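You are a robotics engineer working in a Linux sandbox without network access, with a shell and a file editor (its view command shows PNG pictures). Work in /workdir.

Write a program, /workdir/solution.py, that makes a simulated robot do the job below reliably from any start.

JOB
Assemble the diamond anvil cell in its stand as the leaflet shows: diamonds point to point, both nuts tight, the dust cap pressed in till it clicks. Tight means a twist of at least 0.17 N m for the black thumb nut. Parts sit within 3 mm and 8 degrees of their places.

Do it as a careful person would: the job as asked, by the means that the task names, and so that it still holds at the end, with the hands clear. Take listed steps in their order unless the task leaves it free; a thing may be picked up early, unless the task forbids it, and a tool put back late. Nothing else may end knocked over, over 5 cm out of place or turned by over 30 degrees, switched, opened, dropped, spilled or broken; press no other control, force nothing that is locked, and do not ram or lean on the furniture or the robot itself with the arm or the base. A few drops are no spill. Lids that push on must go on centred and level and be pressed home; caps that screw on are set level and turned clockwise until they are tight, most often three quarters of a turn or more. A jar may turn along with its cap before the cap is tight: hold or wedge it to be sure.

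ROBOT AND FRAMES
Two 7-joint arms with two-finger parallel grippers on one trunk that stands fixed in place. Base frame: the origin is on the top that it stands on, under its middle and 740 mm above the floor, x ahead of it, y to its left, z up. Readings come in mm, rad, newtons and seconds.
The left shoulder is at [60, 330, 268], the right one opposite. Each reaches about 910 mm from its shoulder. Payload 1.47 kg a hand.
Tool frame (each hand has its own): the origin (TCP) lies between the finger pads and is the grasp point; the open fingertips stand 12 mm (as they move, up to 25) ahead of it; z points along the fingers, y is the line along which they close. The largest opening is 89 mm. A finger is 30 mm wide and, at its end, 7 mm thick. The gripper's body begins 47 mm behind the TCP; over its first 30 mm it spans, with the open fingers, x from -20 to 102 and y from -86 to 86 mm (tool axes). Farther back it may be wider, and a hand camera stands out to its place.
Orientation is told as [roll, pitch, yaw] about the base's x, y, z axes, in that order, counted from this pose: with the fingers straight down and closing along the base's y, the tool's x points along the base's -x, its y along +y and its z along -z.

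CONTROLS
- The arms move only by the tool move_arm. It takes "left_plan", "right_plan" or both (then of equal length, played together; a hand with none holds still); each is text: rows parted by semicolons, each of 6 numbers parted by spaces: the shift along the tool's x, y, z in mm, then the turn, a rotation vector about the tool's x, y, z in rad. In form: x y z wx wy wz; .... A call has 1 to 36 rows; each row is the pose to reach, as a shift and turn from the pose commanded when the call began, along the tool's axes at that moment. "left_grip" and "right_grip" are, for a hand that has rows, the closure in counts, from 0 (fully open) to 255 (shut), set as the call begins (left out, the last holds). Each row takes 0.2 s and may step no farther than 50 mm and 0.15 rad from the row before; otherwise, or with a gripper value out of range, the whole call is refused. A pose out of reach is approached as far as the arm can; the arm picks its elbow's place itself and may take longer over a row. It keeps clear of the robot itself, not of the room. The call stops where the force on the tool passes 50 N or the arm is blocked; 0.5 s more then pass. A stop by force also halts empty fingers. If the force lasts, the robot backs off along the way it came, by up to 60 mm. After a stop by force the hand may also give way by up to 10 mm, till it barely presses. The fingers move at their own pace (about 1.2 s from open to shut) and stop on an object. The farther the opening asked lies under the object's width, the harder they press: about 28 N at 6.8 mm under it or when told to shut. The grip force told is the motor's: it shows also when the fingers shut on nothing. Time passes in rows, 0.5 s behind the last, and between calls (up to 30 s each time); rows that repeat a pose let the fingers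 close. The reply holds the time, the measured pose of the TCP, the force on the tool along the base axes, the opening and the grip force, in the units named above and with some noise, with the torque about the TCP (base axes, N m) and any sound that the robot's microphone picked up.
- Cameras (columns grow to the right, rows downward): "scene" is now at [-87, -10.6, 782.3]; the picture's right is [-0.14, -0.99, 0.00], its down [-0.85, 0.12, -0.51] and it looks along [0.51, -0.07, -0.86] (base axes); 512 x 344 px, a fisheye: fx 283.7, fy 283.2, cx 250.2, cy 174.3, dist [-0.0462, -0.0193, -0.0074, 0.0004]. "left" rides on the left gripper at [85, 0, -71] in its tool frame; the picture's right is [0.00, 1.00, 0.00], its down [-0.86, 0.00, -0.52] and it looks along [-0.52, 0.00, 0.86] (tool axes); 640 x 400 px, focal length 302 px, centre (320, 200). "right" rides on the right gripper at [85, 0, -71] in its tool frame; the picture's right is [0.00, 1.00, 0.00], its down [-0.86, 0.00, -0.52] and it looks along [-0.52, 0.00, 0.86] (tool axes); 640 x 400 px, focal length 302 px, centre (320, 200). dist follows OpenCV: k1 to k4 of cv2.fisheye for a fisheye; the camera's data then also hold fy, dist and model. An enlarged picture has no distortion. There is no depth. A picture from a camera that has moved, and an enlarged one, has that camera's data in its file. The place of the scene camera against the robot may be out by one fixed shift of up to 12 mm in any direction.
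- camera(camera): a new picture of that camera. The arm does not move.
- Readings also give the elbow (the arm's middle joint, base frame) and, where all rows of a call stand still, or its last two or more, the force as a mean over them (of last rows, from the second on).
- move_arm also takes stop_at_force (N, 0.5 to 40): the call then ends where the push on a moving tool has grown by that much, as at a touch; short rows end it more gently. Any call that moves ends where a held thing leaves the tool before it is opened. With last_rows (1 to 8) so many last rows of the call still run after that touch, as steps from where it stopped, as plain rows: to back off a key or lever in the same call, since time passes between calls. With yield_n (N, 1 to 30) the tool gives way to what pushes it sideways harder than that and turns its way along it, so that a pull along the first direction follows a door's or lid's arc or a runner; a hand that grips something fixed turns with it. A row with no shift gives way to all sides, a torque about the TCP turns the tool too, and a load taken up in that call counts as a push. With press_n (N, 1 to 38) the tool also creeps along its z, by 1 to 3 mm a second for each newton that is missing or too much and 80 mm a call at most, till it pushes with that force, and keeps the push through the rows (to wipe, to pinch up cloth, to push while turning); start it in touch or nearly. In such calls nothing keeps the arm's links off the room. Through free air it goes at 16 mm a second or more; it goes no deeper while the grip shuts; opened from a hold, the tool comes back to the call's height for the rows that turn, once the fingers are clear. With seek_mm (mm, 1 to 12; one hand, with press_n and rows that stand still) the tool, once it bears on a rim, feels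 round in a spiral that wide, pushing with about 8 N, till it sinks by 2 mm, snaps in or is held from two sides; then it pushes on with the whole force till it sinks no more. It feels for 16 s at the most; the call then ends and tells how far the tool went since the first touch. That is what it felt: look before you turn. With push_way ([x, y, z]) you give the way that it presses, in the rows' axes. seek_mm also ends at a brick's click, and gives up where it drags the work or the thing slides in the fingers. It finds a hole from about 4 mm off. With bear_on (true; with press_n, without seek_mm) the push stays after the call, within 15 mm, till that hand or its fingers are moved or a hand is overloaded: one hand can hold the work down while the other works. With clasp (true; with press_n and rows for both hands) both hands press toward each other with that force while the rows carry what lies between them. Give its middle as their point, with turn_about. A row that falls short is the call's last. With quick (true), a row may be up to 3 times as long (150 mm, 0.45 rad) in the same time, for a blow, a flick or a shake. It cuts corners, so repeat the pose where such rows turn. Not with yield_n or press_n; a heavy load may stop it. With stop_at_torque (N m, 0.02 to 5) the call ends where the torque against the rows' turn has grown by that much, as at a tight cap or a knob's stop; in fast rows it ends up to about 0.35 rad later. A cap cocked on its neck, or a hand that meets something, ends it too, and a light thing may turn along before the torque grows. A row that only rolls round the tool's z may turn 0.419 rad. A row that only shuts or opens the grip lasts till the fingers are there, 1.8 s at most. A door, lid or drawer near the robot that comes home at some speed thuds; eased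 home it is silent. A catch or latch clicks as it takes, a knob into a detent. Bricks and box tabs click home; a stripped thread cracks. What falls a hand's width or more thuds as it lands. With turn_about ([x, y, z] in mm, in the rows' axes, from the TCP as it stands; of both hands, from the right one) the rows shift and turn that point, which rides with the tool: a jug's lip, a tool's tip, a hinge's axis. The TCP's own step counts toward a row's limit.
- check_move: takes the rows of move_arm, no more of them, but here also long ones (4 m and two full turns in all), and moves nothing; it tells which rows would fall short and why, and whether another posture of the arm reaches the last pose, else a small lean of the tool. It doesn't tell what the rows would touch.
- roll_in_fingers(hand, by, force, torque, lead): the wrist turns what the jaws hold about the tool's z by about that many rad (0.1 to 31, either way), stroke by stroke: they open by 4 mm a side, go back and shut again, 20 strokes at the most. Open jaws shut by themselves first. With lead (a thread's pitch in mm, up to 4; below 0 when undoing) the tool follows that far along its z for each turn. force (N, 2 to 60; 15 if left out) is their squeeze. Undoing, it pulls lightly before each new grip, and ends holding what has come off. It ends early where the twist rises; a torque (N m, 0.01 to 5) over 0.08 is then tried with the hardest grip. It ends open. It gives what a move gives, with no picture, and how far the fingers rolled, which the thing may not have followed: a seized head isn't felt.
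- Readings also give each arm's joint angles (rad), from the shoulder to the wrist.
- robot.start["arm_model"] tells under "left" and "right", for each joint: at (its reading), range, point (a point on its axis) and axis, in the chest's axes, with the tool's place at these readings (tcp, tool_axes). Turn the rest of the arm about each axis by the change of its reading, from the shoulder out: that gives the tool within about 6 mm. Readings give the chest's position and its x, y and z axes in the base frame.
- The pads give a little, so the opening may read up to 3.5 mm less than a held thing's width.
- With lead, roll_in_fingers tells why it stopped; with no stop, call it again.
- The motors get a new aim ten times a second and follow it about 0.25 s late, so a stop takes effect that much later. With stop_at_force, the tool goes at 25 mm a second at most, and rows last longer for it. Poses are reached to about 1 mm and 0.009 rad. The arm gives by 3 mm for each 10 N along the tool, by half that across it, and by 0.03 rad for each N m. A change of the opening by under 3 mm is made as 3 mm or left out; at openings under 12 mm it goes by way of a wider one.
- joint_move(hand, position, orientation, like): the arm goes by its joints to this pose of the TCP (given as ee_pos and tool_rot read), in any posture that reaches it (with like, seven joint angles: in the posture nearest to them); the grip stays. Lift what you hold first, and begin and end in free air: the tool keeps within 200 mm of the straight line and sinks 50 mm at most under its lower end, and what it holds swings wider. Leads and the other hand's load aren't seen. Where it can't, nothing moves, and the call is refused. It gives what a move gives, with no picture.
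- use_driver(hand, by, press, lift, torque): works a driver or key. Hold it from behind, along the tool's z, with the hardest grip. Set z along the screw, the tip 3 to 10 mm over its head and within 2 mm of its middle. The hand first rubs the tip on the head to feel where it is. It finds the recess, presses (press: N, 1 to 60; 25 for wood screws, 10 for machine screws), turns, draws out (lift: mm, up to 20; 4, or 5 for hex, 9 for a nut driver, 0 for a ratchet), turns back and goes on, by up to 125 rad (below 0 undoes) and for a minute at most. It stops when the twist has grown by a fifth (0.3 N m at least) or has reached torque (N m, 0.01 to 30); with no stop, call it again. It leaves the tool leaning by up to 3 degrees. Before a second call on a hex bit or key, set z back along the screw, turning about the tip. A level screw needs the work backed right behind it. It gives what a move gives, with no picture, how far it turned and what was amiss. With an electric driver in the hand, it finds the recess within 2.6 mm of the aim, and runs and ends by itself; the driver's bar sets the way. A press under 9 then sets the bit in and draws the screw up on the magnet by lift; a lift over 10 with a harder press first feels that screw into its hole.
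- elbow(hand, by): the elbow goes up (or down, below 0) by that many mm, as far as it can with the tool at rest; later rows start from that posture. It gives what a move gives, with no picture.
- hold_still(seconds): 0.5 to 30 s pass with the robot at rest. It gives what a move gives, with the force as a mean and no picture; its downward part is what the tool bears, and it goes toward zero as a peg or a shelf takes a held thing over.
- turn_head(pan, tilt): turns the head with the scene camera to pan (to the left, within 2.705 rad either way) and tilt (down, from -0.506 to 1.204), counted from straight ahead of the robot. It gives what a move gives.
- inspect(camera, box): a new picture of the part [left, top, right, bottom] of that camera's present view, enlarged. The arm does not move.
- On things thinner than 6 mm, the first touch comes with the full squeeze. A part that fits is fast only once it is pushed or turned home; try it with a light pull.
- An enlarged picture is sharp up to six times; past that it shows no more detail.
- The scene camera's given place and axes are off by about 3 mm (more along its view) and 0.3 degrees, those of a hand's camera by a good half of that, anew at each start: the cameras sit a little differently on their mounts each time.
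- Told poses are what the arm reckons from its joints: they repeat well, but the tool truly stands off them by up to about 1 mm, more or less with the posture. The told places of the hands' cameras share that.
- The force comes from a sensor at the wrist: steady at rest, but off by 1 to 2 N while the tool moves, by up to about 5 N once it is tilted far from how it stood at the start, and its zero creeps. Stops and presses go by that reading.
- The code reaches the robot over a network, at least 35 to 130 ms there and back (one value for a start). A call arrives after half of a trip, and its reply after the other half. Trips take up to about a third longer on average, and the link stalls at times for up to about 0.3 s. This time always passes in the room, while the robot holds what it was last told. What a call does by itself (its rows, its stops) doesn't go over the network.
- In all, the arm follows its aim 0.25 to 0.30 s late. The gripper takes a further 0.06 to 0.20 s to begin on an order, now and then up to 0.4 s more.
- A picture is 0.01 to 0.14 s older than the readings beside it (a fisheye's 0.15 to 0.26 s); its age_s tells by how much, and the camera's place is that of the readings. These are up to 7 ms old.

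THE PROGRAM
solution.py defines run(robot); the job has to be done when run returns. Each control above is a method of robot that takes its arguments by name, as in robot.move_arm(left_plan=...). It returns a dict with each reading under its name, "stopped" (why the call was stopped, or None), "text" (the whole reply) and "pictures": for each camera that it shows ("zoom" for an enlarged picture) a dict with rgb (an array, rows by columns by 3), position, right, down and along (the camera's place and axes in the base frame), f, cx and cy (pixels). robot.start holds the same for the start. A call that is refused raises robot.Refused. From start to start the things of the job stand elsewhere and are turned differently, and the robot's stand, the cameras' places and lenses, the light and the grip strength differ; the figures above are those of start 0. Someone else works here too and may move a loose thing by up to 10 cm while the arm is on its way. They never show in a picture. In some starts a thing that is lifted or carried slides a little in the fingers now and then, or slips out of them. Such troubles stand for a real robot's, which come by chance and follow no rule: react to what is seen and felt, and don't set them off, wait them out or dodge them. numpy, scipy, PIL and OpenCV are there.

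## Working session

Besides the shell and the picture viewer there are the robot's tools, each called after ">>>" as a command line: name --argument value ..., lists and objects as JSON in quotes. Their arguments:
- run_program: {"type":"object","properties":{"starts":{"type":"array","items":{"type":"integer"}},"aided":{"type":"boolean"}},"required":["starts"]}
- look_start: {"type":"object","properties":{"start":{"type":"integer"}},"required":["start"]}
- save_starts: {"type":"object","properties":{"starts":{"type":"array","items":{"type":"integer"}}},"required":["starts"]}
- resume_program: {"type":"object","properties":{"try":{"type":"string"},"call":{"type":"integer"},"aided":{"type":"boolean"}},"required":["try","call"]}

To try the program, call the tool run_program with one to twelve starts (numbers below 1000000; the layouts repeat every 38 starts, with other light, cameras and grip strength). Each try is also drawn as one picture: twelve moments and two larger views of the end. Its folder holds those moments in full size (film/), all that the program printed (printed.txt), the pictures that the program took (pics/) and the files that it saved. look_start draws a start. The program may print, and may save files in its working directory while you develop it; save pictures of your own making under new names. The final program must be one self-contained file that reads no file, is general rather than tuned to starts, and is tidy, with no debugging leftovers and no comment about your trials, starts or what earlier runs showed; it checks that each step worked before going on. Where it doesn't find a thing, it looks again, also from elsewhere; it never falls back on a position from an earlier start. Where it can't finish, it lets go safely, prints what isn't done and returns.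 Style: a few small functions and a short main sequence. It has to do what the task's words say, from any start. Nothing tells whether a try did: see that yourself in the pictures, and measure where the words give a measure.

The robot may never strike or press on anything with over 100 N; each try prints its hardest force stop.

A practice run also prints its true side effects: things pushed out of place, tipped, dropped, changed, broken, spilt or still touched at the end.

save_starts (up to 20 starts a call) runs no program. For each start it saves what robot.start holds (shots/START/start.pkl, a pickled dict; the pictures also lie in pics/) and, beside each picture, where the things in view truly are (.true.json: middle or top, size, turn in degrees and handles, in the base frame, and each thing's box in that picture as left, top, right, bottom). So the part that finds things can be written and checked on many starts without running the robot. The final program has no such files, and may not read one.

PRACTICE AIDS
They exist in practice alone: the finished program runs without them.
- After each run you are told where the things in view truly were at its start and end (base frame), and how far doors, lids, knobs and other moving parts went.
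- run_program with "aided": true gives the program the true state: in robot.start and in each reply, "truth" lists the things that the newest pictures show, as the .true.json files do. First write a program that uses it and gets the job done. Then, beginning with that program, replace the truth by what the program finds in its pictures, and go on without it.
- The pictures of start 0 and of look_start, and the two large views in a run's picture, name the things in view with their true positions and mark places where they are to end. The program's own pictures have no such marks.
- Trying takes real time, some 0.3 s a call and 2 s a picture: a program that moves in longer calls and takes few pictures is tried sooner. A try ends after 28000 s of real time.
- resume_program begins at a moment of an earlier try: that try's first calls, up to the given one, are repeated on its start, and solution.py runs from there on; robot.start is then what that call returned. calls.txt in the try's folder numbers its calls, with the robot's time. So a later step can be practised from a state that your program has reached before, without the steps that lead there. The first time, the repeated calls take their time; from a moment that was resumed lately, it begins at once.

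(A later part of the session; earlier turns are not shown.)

```bash
cd /workdir && cat src/e_arm.py src/f_ground.py src/g_bench.py
```

```text
# ---------------------------------------------------------------- the arms

LENS = np.array([85.0, 0, -71])
WIDE_OPEN = 88.7
UPPER_ARM, FOREARM, FOREARM_CRANK, HAND_LENGTH, WRIST_OFFSET = 297.7, 351.2, 0.2225, 247, 76
TRUNK = (-30, 0)
Posture = namedtuple("Posture", "wrist elbow bend easy_yaw")


def tool(at, yaw, pitch=0):
    """A pose of the tool with its fingers down; a positive pitch swings the camera's side up."""
    return pose(at) @ spin(yaw) @ pose(turn=(0, pitch, 0)) @ FLIP


def viewpoint(point, distance, yaw, slant, pitch=0):
    """The tool's pose from which its camera sees a point at a slant from the fingers' direction."""
    T = tool((0, 0, 0), yaw, pitch)
    return moved_to(T, point - apply(T, LENS + distance * np.array([-np.sin(slant), 0, np.cos(slant)])))


def lean_and_yaw(T):
    """A tool's rotation as a turn about the vertical, followed by a lean (a level rotation vector)."""
    upright = T @ FLIP
    lean = leaning(tilt(upright), heading(upright[:3, 2]))
    return rotvec(lean), heading((inv(lean) @ upright)[:3, 0])


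def tip(opening):
    """How far the fingertips stand ahead of the TCP."""
    return np.interp(opening, (0, 12, 26, 33, 47, 61, 75, 89), (24.6, 25.5, 25.5, 24.9, 23.5, 21.2, 17.3, 12.5))


def fingers(opening):
    """Blocks in the tool's frame: two fingertips, two fingers, then their links."""
    return [(0, s * (opening + thick) / 2, wide / 2, thick / 2, tip(opening) - back, tip(opening) - front)
            for wide, thick, front, back in ((30, 7, 0, 12), (30, 13, 11, 42), (32, 26, 42, 62), (38, 40, 62, 90))
            for s in SIDES]


class Arm:
    def __init__(self, robot, name):
        self.robot, self.name = robot, name
        self.side = 1 if name == "left" else -1
        self.shoulder = np.array([60, 330 * self.side, 268])
        self.mount, self.white, self.load, self.heard_click = np.eye(4), None, None, False
        self.read(robot.start)
        self.lens = View(robot.start["pictures"][name], self)
        self.lens.told = inv(self.pose) @ self.lens.told

    def read(self, reply):
        self.reply = reply
        turn = Rotation.from_euler("xyz", reply[self.name + "_tool_rot"]).as_rotvec()
        self.aim = self.pose = pose(reply[self.name + "_ee_pos"], turn) @ FLIP
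        self.opening = reply[self.name + "_gripper_width"]
        self.winding = self.side * reply[self.name + "_joint angles"][6]
        self.heard_click |= "snap" in (reply.get("heard") or "")
        return reply

    @property
    def held(self):
        """What the hand holds, in the base frame: one thing or none."""
        return [Thing(self.load.solid, self.pose @ self.load.pose)] if self.load else []

    def outward(self, point):
        """The yaw that turns the camera's side away from the shoulder, with the hand over this point."""
        return heading(point - self.shoulder) + PI

    def posture(self, T):
        """The arm with its elbow at the highest: also the wrist's bend, and the yaw in the middle of its range."""
        back = self.shoulder - along(T, -HAND_LENGTH)[:3, 3]
        for _ in range(4):
            aside = unit(back - back @ T[:3, 2] * T[:3, 2])
            wrist = along(T, -HAND_LENGTH)[:3, 3] + WRIST_OFFSET * aside
            span, inward = norm(self.shoulder - wrist), unit(self.shoulder - wrist)
            rise = np.arccos(min(1, (span ** 2 + FOREARM ** 2 - UPPER_ARM ** 2) / (2 * span * FOREARM)))
            to_elbow, back = (np.cos(a) * inward + np.sin(a) * unit(UP - inward[2] * inward) for a in (rise, rise + FOREARM_CRANK))
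        easy_yaw = heading(apply(pose(turn=-lean_and_yaw(T)[0]), -aside)) + PI
        return Posture(wrist, wrist + FOREARM * to_elbow, np.arctan2(back @ aside, -back @ T[:3, 2]), easy_yaw)

    def rows(self, poses):
        rows, last = [], np.zeros(3)
        for T in poses:
            step = inv(self.aim) @ T
            last = min((rotvec(step) + 2 * PI * k * unit(rotvec(step)) for k in (0, 1, -1)), key=lambda v: norm(v - last))
            rows.append(" ".join(f"{v:.4f}" for v in (*step[:3, 3], *last)))
        return {self.name + "_plan": "; ".join(rows)}

    def play(self, poses, opening=None, **options):
        """One call of move_arm. The aim is kept by reckoning, since the pose that is read jitters about it."""
        if opening is not None:
            options[self.name + "_grip"] = round(255 * (1 - min(opening / WIDE_OPEN, 1)))
        trust = max(0.3, 1 - 60 / (60 + norm(poses[-1][:3, 3] - self.aim[:3, 3])))
        reply = self.read(self.robot.move_arm(**self.rows(poses), **options))
        off = inv(poses[-1]) @ self.pose
        if not reply["stopped"] and "press_n" not in options and norm(off[:3, 3]) < 2.5 and norm(rotvec(off)) < 0.03:
            self.aim = poses[-1] @ pose(trust * off[:3, 3], trust * rotvec(off))
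        return reply

    def path(self, goals, stride, turn, start=None):
        """Poses that lead through the goals in short steps, with the wrist kept inside its range."""
        start, winding = (self.aim, self.winding) if start is None else (start, 0)
        (lean, yaw), at, poses = lean_and_yaw(start), start[:3, 3], []
        yaw += 2 * PI * round((winding + self.posture(start).easy_yaw - yaw) / (2 * PI))
        for goal in goals:
            (new_lean, new_yaw), to = lean_and_yaw(goal), goal[:3, 3]
            new_yaw += 2 * PI * round((self.posture(goal).easy_yaw - new_yaw) / (2 * PI))
            n = int(max(norm(to - at) / stride, np.hypot(norm(new_lean - lean), new_yaw - yaw) / turn) + 0.999)
            poses += [pose(at + k * (to - at), lean + k * (new_lean - lean)) @ spin(yaw + k * (new_yaw - yaw)) @ FLIP
                      for k in np.arange(1, n + 1) / n]
            at, lean, yaw = to, new_lean, new_yaw
        return poses or [start]

    def margins(self, T):
        """How far a pose is from the ends of the joints and from the trunk: 0 at a limit, 1 well inside it."""
        wrist, elbow, bend, easy_yaw = self.posture(T)
        span, wound = norm(wrist - self.shoulder), abs(wrap(lean_and_yaw(T)[1] - easy_yaw))
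        from_trunk = norm(np.linspace(elbow, wrist, 8)[:, :2] - TRUNK, axis=1).min()
        return np.array([(3 - wound) / 0.3, (span - 140) / 60, (640 - span) / 40, (bend - 0.2) / 0.25, (from_trunk - 135) / 70])

    def strain(self, T):
        """A cost for leaning the hand and for nearing the arm's limits."""
        margins = self.margins(T)
        return (PI - tilt(T)) ** 2 - 0.03 * margins[0] + 5 * np.maximum(1 - margins, 0).sum() if margins.min() > 0 else np.inf

    def can(self, *goals):
        """Whether the arm gets through these poses with its elbow up."""
        poses = self.path(goals, 40, 0.13)
        if min(self.margins(T).min() for T in poses) < min(0, self.margins(self.aim).min()) - 0.1:
            return False
        self.raise_elbow()
        return "fall short" not in self.robot.check_move(**self.rows(poses[::-1 - len(poses) // 36][::-1]))["text"]

    def sag(self):
        return self.posture(self.pose).elbow[2] - self.reply[self.name + "_elbow"][2]

    def raise_elbow(self):
        if self.sag() > 12:
            self.reply = self.robot.elbow(hand=self.name, by=300)

    def follow(self, poses, opening=None):
        """Play poses, a few at a time while the hand leans. Tells what hindered the arm, if anything did."""
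        size = 36 if all(T[2, 2] < -0.85 for T in poses) else 6
        for batch in [poses[first:first + size] for first in range(0, len(poses), size)]:
            self.raise_elbow()
            if self.play(batch, opening)["stopped"]:
                return self.reply["stopped"]
            if between(self.pose, batch[-1]) > 10 or self.sag() > 150:
                return "fell short"

    def go(self, *goals, stride=40, opening=None):
        """Move through free air. Where the arm does not get through, it comes back the way it went."""
        poses = [self.aim, *self.path(goals, stride, 0.13)]
        hindrance = self.follow(poses[1:] + poses[-1:] * 2, opening)
        if hindrance == "fell short":
            reached = np.argmin([between(self.pose, T) for T in poses])
            self.follow(self.path(poses[reached::-1], 45, 0.14))
        if hindrance:
            raise Trouble(f"the {self.name} arm {hindrance}")

    def feel(self, goal, force, stride=4):
        """Go toward a pose till something pushes back. Tells whether something did."""
        stop = self.play(self.path([goal], stride, 0.05)[:36], stop_at_force=force)["stopped"]
        if stop and ("left the tool" in stop or "blocked" in stop):
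            raise Trouble(f"the {self.name} arm {stop}")
        return bool(stop)

    def grip(self, opening):
        self.play([self.aim], opening)

    def view(self, centre=None, half=None):
        """A picture from the hand's camera: the whole, or an enlarged part that spans half to each side of a point."""
        if centre is None:
            picture = self.robot.camera(camera=self.name)["pictures"][self.name]
        else:
            ball = apply(inv(self.pose), centre) + half * np.r_[np.eye(3), -np.eye(3)] @ self.lens.camera[:3, :3].T
            pixels = np.clip(self.lens.project(ball), 0, self.lens.rgb.shape[1::-1])
            box = [int(v) for v in (*pixels.min(0), *pixels.max(0))]
            picture = self.robot.inspect(camera=self.name, box=box)["pictures"]["zoom"]
        return View(picture, self).without([Thing(Solid(blocks=fingers(self.opening)[:6]), self.pose)], 0)


# ---------------------------------------------------------------- room for the hand

TOUCH = 30


def skin(blocks, spacing):
    """Points on the faces of blocks."""
    points = []
    for x, y, dx, dy, foot, top in blocks:
        spans = (x - dx, x + dx), (y - dy, y + dy), (foot, top)
        p = np.stack(np.meshgrid(*[np.linspace(a, b, int((b - a) / spacing) + 2) for a, b in spans]), -1)
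        points.append(p[~ndimage.binary_erosion(np.ones(p.shape[:3]))])
    return np.concatenate(points)


@lru_cache(None)
def hand_points(opening):
    """Points on the fingers, and points on the rest of the gripper, its camera and the wrist."""
    blocks = fingers(opening) + [(8, 0, 28, 52, -125, -47), (72, 0, 38, 18, -100, -47)]
    wrist = [circle(0, 0, z, 38 if z > -150 else 50)[:, 0] for z in range(-80, -320, -14)]
    return skin(blocks[:4], 3.5), np.concatenate([skin(blocks[4:], 12), *wrist])


class Ground:
    """The heights of some things on a map with cells of 1 mm, also grown sideways by a few margins."""
    CORNER, SIZE = np.array([-250, -850]), np.array([1100, 1600])

    def __init__(self, things):
        heights = np.zeros(self.SIZE, np.float32)
        for piece in sorted([p for thing in things for p in thing.pieces()], key=lambda p: p[:, 2].max()):
            cv2.fillConvexPoly(heights, cv2.convexHull(np.int32(self.cells(piece)[::-1]).T), piece[:, 2].max())
        self.maps = {margin: cv2.dilate(heights, disc(margin)) for margin in (0, 1, 3, 5, 14)}

    def cells(self, points):
        return tuple(np.clip((points[..., k] - self.CORNER[k] + 0.5).astype(int), 0, self.SIZE[k] - 1) for k in (0, 1))

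    def height(self, points, margin=0):
        return self.maps[margin][self.cells(points)]

    def gap(self, points, margin):
        return (points[..., 2] - self.height(points, margin)).min()

    def crowding(self, T, opening):
        """A cost: 0 where the hand has plenty of room, about TOUCH where it might graze something."""
        tips, rest = (apply(T, points) for points in hand_points(round(opening)))
        if self.gap(tips, 0) < -12 or self.gap(rest, 3) < 0:
            return np.inf
        wishes = (tips, 1, 1, 2, TOUCH), (tips, 3, 2, 2, 1.5), (rest, 5, 4, 10, TOUCH), (rest, 14, 15, 10, 1.5)
        return sum(weight * np.tanh(max(0, wish - self.gap(points, margin)) / scale)
                   for points, margin, wish, scale, weight in wishes)

    def free_spots(self, near, room):
        """Level places with about this much room round them, and their costs."""
        points = grid((290, -80, 0), 330, 2)
        points[..., 2] = heights = self.height(points)
        level = (self.height(points, 3) == heights) & ((heights == 0) | (abs(heights - 8) < 0.1))
        cost = np.maximum(room - 2 * ndimage.distance_transform_edt(level), 0) ** 2 / 60
        cost += norm(points - near, axis=-1) / 300 + TOUCH * (abs(points[..., 0] - 280) > 130)
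        return [(-value, point) for value, point in peaks(-cost, points, 8, 70)]

    def blobs(self, views, pictures):
        """The places just over the ground where these pictures of the views are brightest together."""
        points = grid((280, -110, 0), 420, 2)
        points[..., 2] = ndimage.grey_opening(self.height(points), 11) + 7
        total = sum(view.covers(points) * view.sample(view.project(points), p) for view, p in zip(views, pictures))
        share = ndimage.gaussian_filter(total / (sum(view.covers(points) for view in views) + 1), 2)
        ring = ndimage.percentile_filter(share, 80, footprint=disc(11) - np.pad(disc(10), 1))
        compact = ndimage.gaussian_filter(share - 0.9 * ring, 2) / (1 + ((points[..., 0] - 270) / 330) ** 6)
        return peaks(compact, points, 12, 20)


# ---------------------------------------------------------------- the bench

PARKED = {"left": tool((330, 330, 280), PI), "right": tool((330, -500, 320), PI)}
LOOKOUTS = {"left": [tool((400, 110, 300), PI, 0.2), tool((290, 60, 300), PI), tool((260, 10, 300), PI / 2)],
            "right": [tool((420, -260, 300), PI, 0.2), tool((290, -240, 300), PI), tool((260, -170, 300), -PI / 2)]}
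TALLEST_PART, TALLEST_THING = 96, 320
Option = namedtuple("Option", "cost arm pose detail")


def alike(A, B):
    return norm(A[:3, 3] - B[:3, 3]) < 40 and A[:3, 2] @ B[:3, 2] > 0.97 and A[:3, 0] @ B[:3, 0] > 0.8


class Bench:
    """Both arms, and what is known about the things in front of them."""

    def __init__(self, robot):
        self.arms = [Arm(robot, name) for name in ("left", "right")]
        self.unparked, self.surveys, self.lost = set(self.arms), 0, True
        self.boards, self.scenery, self.loose, self.done = [], [], [], []
        self.stand, self.ground, self.step, self.failed_grasps = None, None, None, []

    @property
    def seat(self):
        return self.stand @ self.step.pose

    @property
    def cell(self):
        return [Thing(STAND, self.stand)] + [Thing(step.solid, self.stand @ step.pose) for step in self.done]

    def remap(self):
        self.ground = Ground(self.boards + self.scenery + self.cell + self.loose)

    def add(self, part=None):
        self.loose += [part] if part else []
        self.remap()

    def use(self, arm):
        """Park every arm but this one."""
        for other in [a for a in self.arms if a in self.unparked and a is not arm]:
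            other.go(*self.route(other, PARKED[other.name]))
        self.unparked = {arm}

    def route(self, arm, goal):
        """Up, out from between the arms' bases, across and down to a goal, well over everything on the way."""
        if self.ground is None:
            return [goal]
        points = np.concatenate([*hand_points(round(arm.opening)), *(arm.load.pieces() if arm.load else [])])
        out, back = (shifted(T, (max(0, 260 - T[0, 3]), 0, 0)) for T in (arm.aim, goal))
        route = []
        for ends in (arm.aim, out), (out, back), (back, goal):
            swept = np.array([apply(T, points) - T[2, 3] * UP for T in [ends[0], *arm.path(ends[1:], 25, 0.2, ends[0])]])
            heights = self.ground.height(swept, 14)
            level = (np.maximum(heights * (heights < TALLEST_THING), TALLEST_PART) - swept[..., 2]).max() + 14
            route += [shifted(T, max(0, level - T[2, 3]) * UP) for T in ends]
        return route + [goal]

    def travel(self, arm, goal, opening=None):
        self.use(arm)
        arm.go(*self.route(arm, goal), opening=opening)

    def options(self, arms, T, opening, cost=0, detail=None):
        """What it costs each of these arms to take a pose."""
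        cost += self.ground.crowding(T, opening) if T[2, 2] < -0.19 else np.inf
        return [Option(cost + arm.strain(T) + 10 * (arm is not arms[0]), arm, T, detail) for arm in arms if cost < np.inf]

    def choose(self, options, limit=1.7 * TOUCH):
        """The cheapest option that its arm can reach."""
        missed = []
        for option in sorted((o for o in options if o.cost < limit), key=lambda o: o.cost):
            if len(missed) < 60 and not any(o.arm is option.arm and alike(o.pose, option.pose) for o in missed):
                self.use(option.arm)
                if option.arm.can(*self.route(option.arm, option.pose)):
                    return option
                missed.append(option)
        raise Trouble("there is no room for the hand")

    def nearest_arms(self, point):
        return sorted(self.arms, key=lambda arm: apart(arm.shoulder, point) - 60 * (arm in self.unparked))

    def viewpoints(self, arms, point, earlier):
        """Options for a free sight of a point, at a good angle to an earlier view."""
        for arm, swing, (slant, pitch), distance in product(arms, np.arange(-2.4, 2.5, 0.4),
                                                            ((0.5, 0), (0.3, -0.3), (0.25, -0.5)), (240, 300)):
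            T = viewpoint(point, distance, arm.outward(point) + swing + 0.2 * np.sin(self.surveys), slant, pitch)
            sight = unit(apply(T, LENS) - point)
            hidden = self.ground.gap(point + np.outer(np.arange(14, 200, 2), sight), 1) < 0
            angles = [np.arccos(min(1, sight @ unit(view.camera[:3, 3] - point))) for view in earlier]
            cost = 3 * hidden - pitch + distance / 60 + 6 * sum(abs(a - 0.72) for a in angles) + 10 * (arm is not arms[0])
            yield from self.options([arm], T, WIDE_OPEN, cost + 0.4 * abs(abs(swing) - 0.8))

    def look(self, point, half):
        """Two enlarged views of a point, from different sides."""
        views, arms = [], self.nearest_arms(point)
        for _ in range(2):
            option = self.choose(self.viewpoints(arms, point, views))
            self.travel(option.arm, option.pose, WIDE_OPEN)
            views.append(option.arm.view(point, half))
            views[-1].blockers = [thing for thing in self.boards + self.cell + self.loose if apart(thing.at, point) < 150]
        return views

    def look_round(self):
        """Views of the whole bench, each time from somewhat other places."""
        views, phase = [], 2.4 * self.surveys
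        change = pose((25 * np.cos(phase) - 25, 50 * np.sin(phase), 0), (0, 0, 0.4 * np.sin(2 * phase)))
        self.surveys += 1
        for arm in self.arms:
            for T in LOOKOUTS[arm.name]:
                self.travel(arm, T @ change, None if arm.load else WIDE_OPEN)
                views.append(arm.view().without(arm.held))
            if arm.white is None:
                arm.white = np.median([view.plan(np.array([200, -50, 0.0]), 100, 4)[0] for view in views[-3:]], (0, 1, 2))
        return views
```

```bash
cd /workdir && cat src/h_survey.py src/i_hands.py src/j_main.py devlib.py
```

```text
# ---------------------------------------------------------------- finding things

def find_stand(bench, views):
    match = find_level(STAND, [view.without(bench.boards, 0) for view in views], (290, -60), 230, PI / 2)
    if match.share < 0.5:
        raise Trouble("the stand is not in sight")
    turned_round = bench.stand is not None and match.pose[:3, 0] @ bench.stand[:3, 0] < 0
    bench.stand = match.pose @ spin(PI * turned_round)


def calibrate(bench, arm):
    centre, views = bench.stand[:3, 3] + 25 * UP, []
    for swing, distance, slant in ((-2.6, 210, 0.3), (-1.75, 320, 0.55), (-0.9, 210, 0.5), (0, 320, 0.25),
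                                   (0.9, 210, 0.3), (1.75, 320, 0.55), (2.6, 210, 0.5)):
        bench.travel(arm, viewpoint(centre, distance, arm.outward(centre) + swing, slant))
        views.append(arm.view(centre, 62))
    bench.stand = fit_mount(arm, views, bench.stand)


def find_furniture(bench, views):
    """The two boards, and the things round the bench that the hands must keep off."""
    found = bench.cell

    def add(solid, centre, reach, swing):
        match = find_level(solid, [view.without(found, 0) for view in views], centre[:2], reach, swing)
        found.append(Thing(solid, match.pose))
        return [found[-1]] if match.share > 0.35 else []

    boards = add(ANVIL_BOARD, (300, -270), 150, 0.3) + add(PLATEN_BOARD, (300, 100), 160, 0.4)
    if len(boards) < 2:
        raise Trouble("the boards are not in sight")
    basket = add(BASKET, apply(boards[0].pose, (170, 610, 0)), 70, 0.4)
    leaflet = [Thing(LEAFLET, rim.pose) for rim in add(LEAFLET_RIM, apply(boards[0].pose, (175, 230, 0)), 70, 0.3)]
    bench.boards, bench.scenery = boards, [*basket, *leaflet, Thing(CART, boards[0].pose), Thing(ROBOT, pose())]


def follow_stand(bench, views):
    """Bring the stand's pose up to date, by its guides or by the uppermost platen in it."""
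    mark = ([Thing(GUIDES, pose())] + [step for step in bench.done if step.solid in PLATENS])[-1]
    guess = shifted(bench.stand, -bench.stand[2, 3] * UP) @ mark.pose
    match = best(fit(mark.solid, views, guess, slack, (5, 5, 0.02, 1e-5, 1e-5, 0.1)) for slack in (1, 3))
    if match.share < 0.5:
        raise Trouble("the stand is not where it was")
    bench.stand = match.pose @ inv(mark.pose)
    bench.remap()


def examine(bench, solids, point, expected=None):
    """Look closely for a part of one of these kinds that is not known yet."""
    half, reach = (62, 15) if solids[0] in PLATENS else (42, 9) if solids[0] is PIN else (28, 9)
    views = bench.look(point, half)
    matches = [find_part(solid, views, point, reach) for solid in solids]
    if expected is not None:
        matches.append(fit(solids[0], views, expected, 1))
    match = best(m for m in matches if convincing(m, views))
    if match and not any(t.solid is match.solid and norm(t.at - match.pose[:3, 3]) < 6 for t in bench.loose + bench.cell):
        return Thing(match.solid, match.pose)


def hunches(bench, views, solid):
    """Points at which a part may lie, likeliest first."""
    views = [view.without(bench.loose + [t for t in bench.cell if not t.solid.blocks]) for view in views]
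    if KINDS[solid].colours:
        pictures = [blots(view, bench.boards + bench.cell, KINDS[solid].colours)
                    * np.float32(0.4 + 0.6 * view.without(bench.scenery).clear) for view in views]
        yield from [point for value, point in bench.ground.blobs(views, pictures) if value > 0.08][:6]
    else:
        if solid is PIN:
            yield from apply(bench.boards[0].pose, [(*holder, 38) for holder in PIN_HOLDERS])
        model, turns, y = (PIN, leanings([PI / 2], 0.1), -180) if solid is PIN else (DRILLED, attitudes(DRILLED), 60)
        hidden = bench.scenery + bench.cell
        for _ in range(3):
            views = [view.without(hidden) for view in views]
            hidden = [Thing(model, search(model, views, turns, np.array([280.0, y, 4]), 240, [-4, 0, 4], 2.5)[0])]
            yield hidden[0].at


def take_stock(bench, views):
    """Look for every part that is still needed and whose place is not known."""
    def missing(solid):
        return sum(s.solid is solid for s in STEPS) > sum(t.solid is solid for t in bench.done + bench.loose)

    small = CAP, ROCKER, GASKET, SPRING, NUT, ANVIL
    if bench.loose + bench.done and missing(bench.step.solid):
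        bench.add(examine(bench, [bench.step.solid], bench.seat[:3, 3] + 4 * UP, bench.seat))
    for family in PLATENS, (PIN,), small:
        for solid in filter(missing, family):
            for point in hunches(bench, views, solid):
                if all(apart(point, part.at) > 14 for part in bench.loose):
                    bench.add(examine(bench, family, point))
                if not missing(solid):
                    break


def survey(bench):
    views = bench.look_round()
    find_stand(bench, views)
    if not bench.boards:
        for arm in reversed(bench.arms):
            calibrate(bench, arm)
        find_furniture(bench, views)
    bench.remap()
    empty_hands(bench)
    take_stock(bench, views)
    bench.lost = False


def next_part(bench):
    """The loose part that suits the present step best, freshly seen from near by."""
    def effort(part):
        upended = 0 if part.solid in EITHER_WAY_UP else tilt(part.pose @ bench.step.pose)
        return apart(part.at, bench.seat[:3, 3]) > 60, round(upended / 0.2), apart(part.at, bench.seat[:3, 3])

    part = min((part for part in bench.loose if part.solid is bench.step.solid), key=effort, default=None)
    if part:
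        bench.loose.remove(part)
        bench.remap()
        part = examine(bench, [part.solid], part.at, part.pose)
    if not part:
        raise Trouble("it is not in sight")
    return part


# ---------------------------------------------------------------- handling

SPARE = 6
DETOUR = 9
PITCHES = np.radians(np.arange(-90, 181, 15))
Hold = namedtuple("Hold", "pose width cost")


def spins(solid):
    """The turns about its own axis that leave a part as it was."""
    return [spin(a) for a in np.linspace(0, 2 * PI, 2 if solid in PLATENS else 24, endpoint=False)]


def holds(solid, pitches):
    """Ways to have a part between the fingers: the tool's pose when the part stands upright at the origin."""
    kind, (low, high) = KINDS[solid], KINDS[solid].band
    axis, end = np.outer(np.arange(low + 0.25, high, 0.5), UP), tip(kind.width)
    for pitch, across, deep in product(pitches, (0, 5, -5, 9, -9, 12, -12), (-1, 0, 1, 2, 3.5, 5)):
        T = tool((0, 0, max(high - 5, (low + high) / 2)), 0, pitch) @ pose((across, 0, deep - end))
        x, _, z = apply(inv(T), axis).T
        grip = 0.5 * np.clip(np.minimum(15 - abs(x), end - z) / 3, 0, 1).sum() + 1.5
        if grip > 3.5 and (solid is not STUDDED or pitch == across == 0 and grip < kind.bite + 0.1):
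            yield Hold(T, kind.width, 0.5 * max(0, kind.bite - grip) + 0.02 * deep + 0.05 * abs(across))
    if solid is STUDDED:
        yield from [Hold(tool((STUD_X, 0, 72), s * PI / 2), 5.8, 3) for s in SIDES]
    if len(pitches) > 1 and kind.colours:
        z = solid.pieces[0][:, 2]
        for across, deep in product((0, 6, -6, 11, -11), (-3, -1, 1, 3)):
            T = tool((0, 0, (z.min() + z.max()) / 2), 0, PI / 2) @ spin(PI / 2) @ pose((across, 0, deep - end))
            yield Hold(T, np.ptp(z), 4 - deep + 0.05 * abs(across))


def seatings(bench, arms, hold):
    """Options for putting a part that is held in this way into its seat."""
    solid, seat = bench.step.solid, moved_to(bench.stand, bench.seat[:3, 3])
    askew, aside = PI - tilt(hold.pose), norm(inv(hold.pose)[:2, 3])
    if abs(hold.pose[2, 1]) > 0.2 or solid is NUT and (askew > 0.06 or aside > 1.6):
        return []
    return [option for turn in spins(solid)
            for option in bench.options(arms, seat @ turn @ hold.pose, hold.width + SPARE, 6 * askew, turn)]


def restings(solid, hold):
    """Ways to set a held part down at the origin: the tool's poses, with a cost for how far from upright it will lie."""
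    for pitch in np.radians(np.arange(-45, 76, 5)):
        T = tool((0, 0, 0), 0, pitch)
        part = Thing(solid, T @ inv(hold.pose))
        quarters = round(tilt(part.pose) / (PI / 2))
        askew = abs(tilt(part.pose) - quarters * PI / 2)
        quarters %= 2 if solid in EITHER_WAY_UP else 4
        wobble = askew / (0.33 if quarters else KINDS[solid].steady + 1e-6)
        if wobble < 1 and (quarters or solid is not PIN):
            yield 2 * DETOUR * quarters + 3 * wobble ** 2, shifted(T, (*-part.at[:2], -part.points()[:, 2].min()))


def grasps(bench, part, pitches):
    """Options for picking a part up, each with its hold and whether it can go straight to its seat from there."""
    arms, bare = bench.nearest_arms(part.at), Ground([])
    T = part.pose @ moved_to(bench.step.pose, (0, 0, 0))
    if part.solid not in PLATENS:
        lean = min((0, PI / 2, PI), key=lambda level: abs(level - tilt(T)))
        T = pose(part.at) @ spin(heading(T[:3, 2])) @ pose(turn=(0, lean if abs(lean - tilt(T)) < 0.09 else tilt(T), 0))
    frames = [T @ end @ turn for turn in spins(part.solid) for end in [pose(), FLIP][:1 + (part.solid in EITHER_WAY_UP)]]
    for hold in holds(part.solid, pitches):
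        options = [option for frame in frames if frame[2, 2] > -0.1 or part.solid not in EITHER_WAY_UP
                   for option in bench.options(arms, frame @ hold.pose, hold.width + SPARE, hold.cost)]
        if not any(option.cost < 2 * TOUCH for option in options):
            continue
        direct = min([option.cost for option in seatings(bench, arms[:1], hold)], default=np.inf)
        detour = DETOUR + min([cost + bare.crowding(T, hold.width) for cost, T in restings(part.solid, hold)], default=np.inf)
        for option in options:
            blame = 6 * sum(alike(option.pose, T) for T in bench.failed_grasps)
            yield option._replace(cost=option.cost + min(direct, detour) + blame, detail=(hold, direct < detour))


def let_go(bench, arm, rise=20):
    """Open the fingers a little and draw them up. What they held lies loose from then on."""
    arm.grip(arm.opening + SPARE)
    bench.add(*arm.held)
    arm.load = None
    arm.go(shifted(arm.aim, rise * UP), stride=8)


def take_hold(bench, part):
    """Close a hand on a part. Gives its arm, and whether the part can go straight to its seat in this hold."""
    try:
        _, arm, T, (hold, direct) = bench.choose(grasps(bench, part, [0]), 3)
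    except Trouble:
        _, arm, T, (hold, direct) = bench.choose(grasps(bench, part, PITCHES))
    bench.failed_grasps.append(T)
    way_in = unit(UP - T[2, 1] * T[:3, 1])
    bench.travel(arm, shifted(T, 50 * way_in), hold.width + SPARE)
    arm.go(shifted(T, 20 * way_in), stride=10)
    if arm.feel(T, 5) and norm(arm.pose[:3, 3] - T[:3, 3]) > 2.5:
        raise Trouble("the fingers met something on the way down")
    arm.grip(0)
    if abs(arm.opening - hold.width) > 2.5:
        let_go(bench, arm)
        raise Trouble("the fingers did not close on it")
    held = inv(arm.pose) @ T @ inv(hold.pose) @ moved_to(bench.step.pose, (0, 0, 0))
    arm.load = Thing(part.solid, shifted(held, (0, -(inv(arm.pose) @ T)[1, 3], 0)))
    bench.failed_grasps.pop()
    return arm, direct


def pick_up(bench, part):
    """Take hold of a part and lift it, but not with the cell hanging on it."""
    arm, direct = take_hold(bench, part)
    start, in_cell = arm.aim, apart(part.at, bench.stand[:3, 3]) < 45
    if arm.feel(shifted(start, 25 * UP), (8 if part.solid in PLATENS else 4) if in_cell else 40):
        arm.feel(start, 8)
        let_go(bench, arm)
        raise Trouble("it is stuck")
    return arm, direct


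def check_hold(bench, arm):
    """See how the part really sits between the fingers."""
    solid, expected = arm.load.solid, arm.pose @ arm.load.pose
    views = [arm.view(expected[:3, 3], 60 if solid in PLATENS else 40 if solid is PIN else 22)]
    matches = [fit(solid, views, shifted(expected, -slide * UP), 0.7, (0.5, 0.5, 1, 0.01, 0.01, 0.01)) for slide in range(10)]
    match = max([*matches, sharpen(solid, views, expected, 0.32, 6)],
                key=lambda m: m.score - norm((m.pose - expected)[:3, 3]) - 60 * tilt(inv(expected) @ m.pose))
    if not convincing(match, views):
        raise Trouble("it has moved in the fingers")
    arm.load.pose = inv(arm.pose) @ match.pose


def present_hold(bench, arm):
    return Hold(moved_to(bench.step.pose, (0, 0, 0)) @ inv(arm.load.pose), arm.opening, 0)


def set_down(bench, arm):
    """Bring the held part down on a free spot, as nearly upright as can be."""
    hold, solid = present_hold(bench, arm), arm.load.solid
    spots = bench.ground.free_spots(arm.pose[:3, 3], 70 if solid in (*PLATENS, PIN) else 42)
    T = bench.choose([option for (cost, T), (way, spot), turn in product(restings(solid, hold), spots, spins(None))
                      for option in bench.options([arm], shifted(turn @ T, spot), hold.width + SPARE, cost + way)], np.inf).pose
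    bench.travel(arm, shifted(T, 30 * UP))
    arm.feel(shifted(T, 5 * UP), 4) or arm.feel(shifted(T, -8 * UP), 3, 1.2)


def empty_hands(bench):
    for arm in bench.arms:
        if arm.load:
            arm.grip(0)
            if arm.opening > 3:
                set_down(bench, arm)
                let_go(bench, arm)
            arm.load = None


def lower(arm, height):
    """Bring the held part down till the tool is at this height; where it lands on a rim, feel round for the hole."""
    for _ in range(3):
        if not arm.feel(moved_to(arm.aim, (*arm.aim[:2, 3], height - 7)), 4, 2):
            raise Trouble("it met nothing in its seat")
        if arm.pose[2, 3] < height + 1.5:
            return
        arm.play([arm.aim] * 3, press_n=8, seek_mm=3, push_way=list(-arm.aim[2, :3]))
    raise Trouble("it does not go into its seat")


def insert(bench, arm):
    """Carry the held part over the cell, check both in pictures and lower it into its seat."""
    _, _, T, turn = bench.choose(seatings(bench, [arm], present_hold(bench, arm)))
    centre = bench.stand[:3, 3] + 40 * UP
    bench.travel(arm, viewpoint(centre, 230, lean_and_yaw(T)[1], 0.2))
    check_hold(bench, arm)
    view = arm.view(centre, 65).without(arm.held)
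    view.blockers = bench.cell
    follow_stand(bench, [view])
    T = bench.choose([o for o in seatings(bench, [arm], present_hold(bench, arm)) if np.allclose(o.detail, turn)]).pose
    bench.travel(arm, shifted(T, (KINDS[arm.load.solid].run + 10) * UP))
    lower(arm, T[2, 3] + PROUD.get(arm.load.solid, 0))


# ---------------------------------------------------------------- the job

THREAD_PITCH, NUT_TWIST, CAP_PUSH = 1, 0.25, 38
TRIES = 8


def in_its_seat(bench, part):
    """Whether a part stands squarely in its seat; a nut or the cap may still stand proud."""
    off = inv(bench.seat) @ part.pose
    upright = abs(off[2, 2]) if part.solid in EITHER_WAY_UP else off[2, 2]
    square = part.solid not in PLATENS or abs(off[1, 0]) < 0.06
    return square and upright > np.cos(0.1) and norm(off[:2, 3]) < 2.3 and -2.3 < off[2, 3] < PROUD.get(part.solid, 0) + 2.3


def screw(arm, travel):
    """Turn the nut between the fingers down by so many mm at the most. Tells whether it got tight."""
    left = 2 * PI * travel / THREAD_PITCH
    while left > 0.5:
        reply = arm.read(arm.robot.roll_in_fingers(hand=arm.name, by=min(left, 31), lead=THREAD_PITCH, torque=NUT_TWIST))
        arm.load = None
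        if reply["stopped"]:
            return "torque asked for" in reply["stopped"]
        left -= max(reply["fingers rolled"], 1)
    return False


def place(bench):
    """Look at the present step's part: tick it off if it sits in its place, else bring it nearer to that."""
    part = next_part(bench)
    if not in_its_seat(bench, part) and norm(part.at - bench.seat[:3, 3]) < 15:
        follow_stand(bench, bench.look(bench.stand[:3, 3] + 40 * UP, 65))
    proud = part.at[2] - bench.seat[2, 3]
    if not in_its_seat(bench, part):
        (arm, direct), proud = pick_up(bench, part), PROUD.get(part.solid)
        (insert if direct else set_down)(bench, arm)
    elif part.solid is NUT and proud > 1.5:
        arm, direct = take_hold(bench, part)
    else:
        bench.done.append(bench.step)
        bench.remap()
        return True
    if direct and part.solid is NUT:
        screw(arm, proud - 0.3)
        bench.add(Thing(NUT, bench.seat))
    let_go(bench, arm)
    return False


def tighten(bench):
    """Tighten a nut. Both are run down first, since one alone would rock the platen on the diamonds."""
    follow_stand(bench, bench.look(bench.stand[:3, 3] + 70 * UP, 60))
    arm, square = take_hold(bench, Thing(NUT, bench.seat))
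    tight = square and screw(arm, 2.5)
    arm.load = None
    let_go(bench, arm)
    return tight


def press_home(bench):
    """Press on the cap with shut fingers. Tells whether it has clicked."""
    follow_stand(bench, bench.look(bench.stand[:3, 3] + 70 * UP, 60))
    top = bench.seat[:3, 3] + (9.3 + tip(0)) * UP
    _, arm, T, _ = bench.choose([option for turn in spins(CAP)
                                 for option in bench.options(bench.nearest_arms(top), moved_to(turn @ FLIP, top), 0)])
    bench.travel(arm, shifted(T, 20 * UP), 0)
    if not arm.feel(shifted(T, -5 * UP), 3, 2) or arm.pose[2, 3] > top[2] + 5:
        raise Trouble("the fingers did not come down on it")
    arm.play([arm.aim] * 16, press_n=CAP_PUSH)
    if not arm.heard_click:
        arm.play([along(arm.aim, 2)] * 4)
    arm.play(arm.path([along(arm.aim, -40)], 8, 0.1))
    return any(arm.heard_click for arm in bench.arms)


JOB = [*[(place, step) for step in STEPS[:-1]], *[(tighten, step) for step in STEPS[-3:-1]],
       (place, STEPS[-1]), (press_home, STEPS[-1])]


def persist(robot, bench, action):
    """Repeat an action till it tells that it is done. After any trouble, look the bench over afresh."""
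    for _ in range(TRIES):
        try:
            if bench.lost:
                survey(bench)
            if action(bench):
                return True
        except (Trouble, robot.Refused) as trouble:
            print(f"{KINDS[bench.step.solid].name}: {trouble}")
            bench.lost = True
    return False


def withdraw(bench):
    empty_hands(bench)
    bench.use(None)
    return True


def run(robot):
    bench, left = Bench(robot), list(JOB)
    for action, bench.step in JOB:
        if not persist(robot, bench, action):
            break
        left.pop(0)
    bench.lost = False
    if not persist(robot, bench, withdraw):
        print("Not done: the hands are not clear")
    for action, step in left:
        print("Not done:", action.__name__.replace("_", " "), KINDS[step.solid].name)

import pickle,time,sys,traceback
np.set_printoptions(precision=1, suppress=True, linewidth=170)
LOG=[]; OUT=open('log.txt','w'); SPY=None; T0=time.time()
def say(*a): print(*a,file=OUT,flush=True)
_print=print
def print(*a,**k):
    if k: _print(*a,**k)
    else: say('!!',*a); a[0].startswith('Not') or _print(*[str(x)[:90] for x in a])
def extras(r): return {k:v for k,v in r.items() if v is not None and v!='row 1' and 'joints allow' not in k and not k.startswith(('left_','right_','truth','pict','text','chest','head','stopped in','stops so far','hardest')) and k!='t'}
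class Spy:
    def __init__(s,robot): s.robot=robot; s.start=robot.start; s.Refused=robot.Refused; s.truth=robot.start.get('truth',[]); s.n=0; s.t=0
    def __getattr__(s,k):
        f=getattr(s.robot,k)
        def g(**kw):
            r=f(**kw); s.n+=1; s.last=r; s.t=r.get('t',s.t)
            if r.get('pictures'): s.truth=r.get('truth',s.truth)
            o={a:b for a,b in kw.items() if 'plan' not in a and 'grip' not in a and a!='push_way'}
            if k=='check_move':
                if 'fall short' in r['text']: say('      no:',r['text'][:140].replace('\n',' '))
            elif k not in('camera','inspect','elbow') and (extras(r) or o):
                h=kw.get('hand') or ('left' if 'left_plan' in kw else 'right'); e=extras(r)
                if 'changed by as much' in e.get('stopped',''): e['stopped']='touch'
                say('      #%d'%s.n,k,o,r[h+'_ee_pos'],'F',r[h+'_force'],'w',r[h+'_gripper_width'],e)
            return r
        return g
def keep(tag,views,**kw):
    LOG.append(tag); pickle.dump(dict(tag=tag,truth=SPY.truth,views=[dict(png=cv2.imencode('.png',v.rgb.astype('u1'))[1],clear=cv2.imencode('.png',v.clear)[1],f=v.f,middle=v.middle,told=v.told,camera=v.camera,white=v.arm.white,blk=pk(v.blockers)) for v in views],**kw),open('k_%03d_%s.pkl'%(len(LOG),tag.replace(' ','_')),'wb'))
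    return len(LOG)
def nm(s): return [k for k,v in globals().items() if v is s and k.isupper()][0]
def pk(things): return [(nm(t.solid),t.pose) for t in things]
def show(T): return '%s t%.0f h%.0f'%(T[:3,3],np.degrees(tilt(T)),np.degrees(heading(T[:3,2] if .05<tilt(T)<3.1 else T[:3,0])))
def vs_truth(solid,T):
    w=KINDS[solid].name.split()[0 if solid in PLATENS else -1]; c=apply(T,(0,0,38 if solid is STUDDED else 6 if solid is DRILLED else 1 if solid is ANVIL else 0))
    t=min([t for t in SPY.truth if w in t['name'] and 'size' in t and 'board' not in t['name'] and 'leaflet' not in t['name']],key=lambda t:norm(c-t['centre']),default=None)
    return 'err %s true t%d'%(c-t['centre'],t['tilt']) if t else ''
def around(owner,name):
    def deco(f):
        old=owner[name] if isinstance(owner,dict) else getattr(owner,name)
        new=lambda *a,**k:f(old,*a,**k)
        if isinstance(owner,dict): owner[name]=new
        else: setattr(owner,name,new)
    return deco
G=globals(); SEEN=[]
@around(G,'convincing')
def _(old,m,views):
    r=old(m,views); SEEN.append((m,r,views)); return r
def seen(): return ' '.join('%s:%.0f/%.2f%s'%(nm(m.solid),m.score,m.share,'' if r else 'x') for m,r,_ in SEEN)
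@around(G,'examine')
def _(old,bench,solids,point,expected=None):
    SEEN.clear(); r=old(bench,solids,point,expected)
    n=keep('ex',SEEN[0][2],point=point,expected=expected,matches=[(nm(m.solid),m.pose) for m,_,_ in SEEN],found=r and pk([r])[0])
    say('  examine k%d'%n,point,'->',r and '%s %s %s'%(nm(r.solid),show(r.pose),vs_truth(r.solid,r.pose)),'|',seen()); return r
@around(G,'check_hold')
def _(old,bench,arm):
    SEEN.clear(); a=arm.load.pose
    try: return old(bench,arm)
    finally:
        b=arm.load.pose; n=SEEN and keep('held',SEEN[0][2],hand=arm.pose,before=a,after=b,solid=nm(arm.load.solid),width=arm.opening)
        say('  in hand k%s'%n,b[:3,3]-a[:3,3],np.degrees(rotvec(b@inv(a))),vs_truth(arm.load.solid,arm.pose@b),seen())
@around(G,'follow_stand')
def _(old,bench,views):
    a=bench.stand; n=keep('stand',views,stand=a,done=len(bench.done)); old(bench,views); say('  stand k%d'%n,bench.stand[:3,3]-a[:3,3],'%.2f'%np.degrees(rotvec(bench.stand@inv(a))[2]))
@around(Bench,'look_round')
def _(old,bench):
    v=old(bench); say('look round k%d'%keep('over',v,things=pk(bench.boards+bench.scenery+bench.loose),stand=bench.stand,done=len(bench.done))); return v
@around(G,'calibrate')
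def _(old,bench,arm):
    old(bench,arm); say('mount',arm.name,arm.mount[:3,3],rotvec(arm.mount)*1000,show(bench.stand))
@around(Bench,'choose')
def _(old,bench,options,*a):
    t=time.process_time(); o=old(bench,options,*a); who=sys._getframe(2).f_code.co_name
    if who!='look' or o.cost>8:
        d=' hold phi %.0f at %s w%.0f direct %s'%(180-np.degrees(tilt(o.detail[0].pose)),inv(o.detail[0].pose)[:3,3],o.detail[0].width,o.detail[1]) if who=='take_hold' else ''
        say('   ',who,o.arm.name,'cost %.1f'%o.cost,o.pose[:3,3],'lean',np.degrees(lean_and_yaw(o.pose)[0][:2]),'yaw %.0f'%np.degrees(lean_and_yaw(o.pose)[1]),d,'%.0fs'%(time.process_time()-t))
    return o
@around(G,'persist')
def _(old,robot,bench,action):
    def act(bench):
        say('== step',len(bench.done) if action is place else action.__name__,nm(bench.step.solid),'call',SPY.n,'t',SPY.t,'real %.0f cpu %.0f'%(time.time()-T0,time.process_time()))
        pickle.dump(dict(boards=pk(bench.boards),scenery=pk(bench.scenery),loose=pk(bench.loose),done=len(bench.done),stand=bench.stand,arms=[(a.mount,a.white) for a in bench.arms]),open('state_%04d.pkl'%SPY.n,'wb'))
        return action(bench)
    return old(robot,bench,act)
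@around(G,'run')
def _(old,robot):
    global SPY
    SPY=Spy(robot)
    try: old(SPY)
    except Exception: say(traceback.format_exc()); _print('CRASH')
    say('end t',SPY.t,'real %.0f cpu %.0f'%(time.time()-T0,time.process_time()))
```

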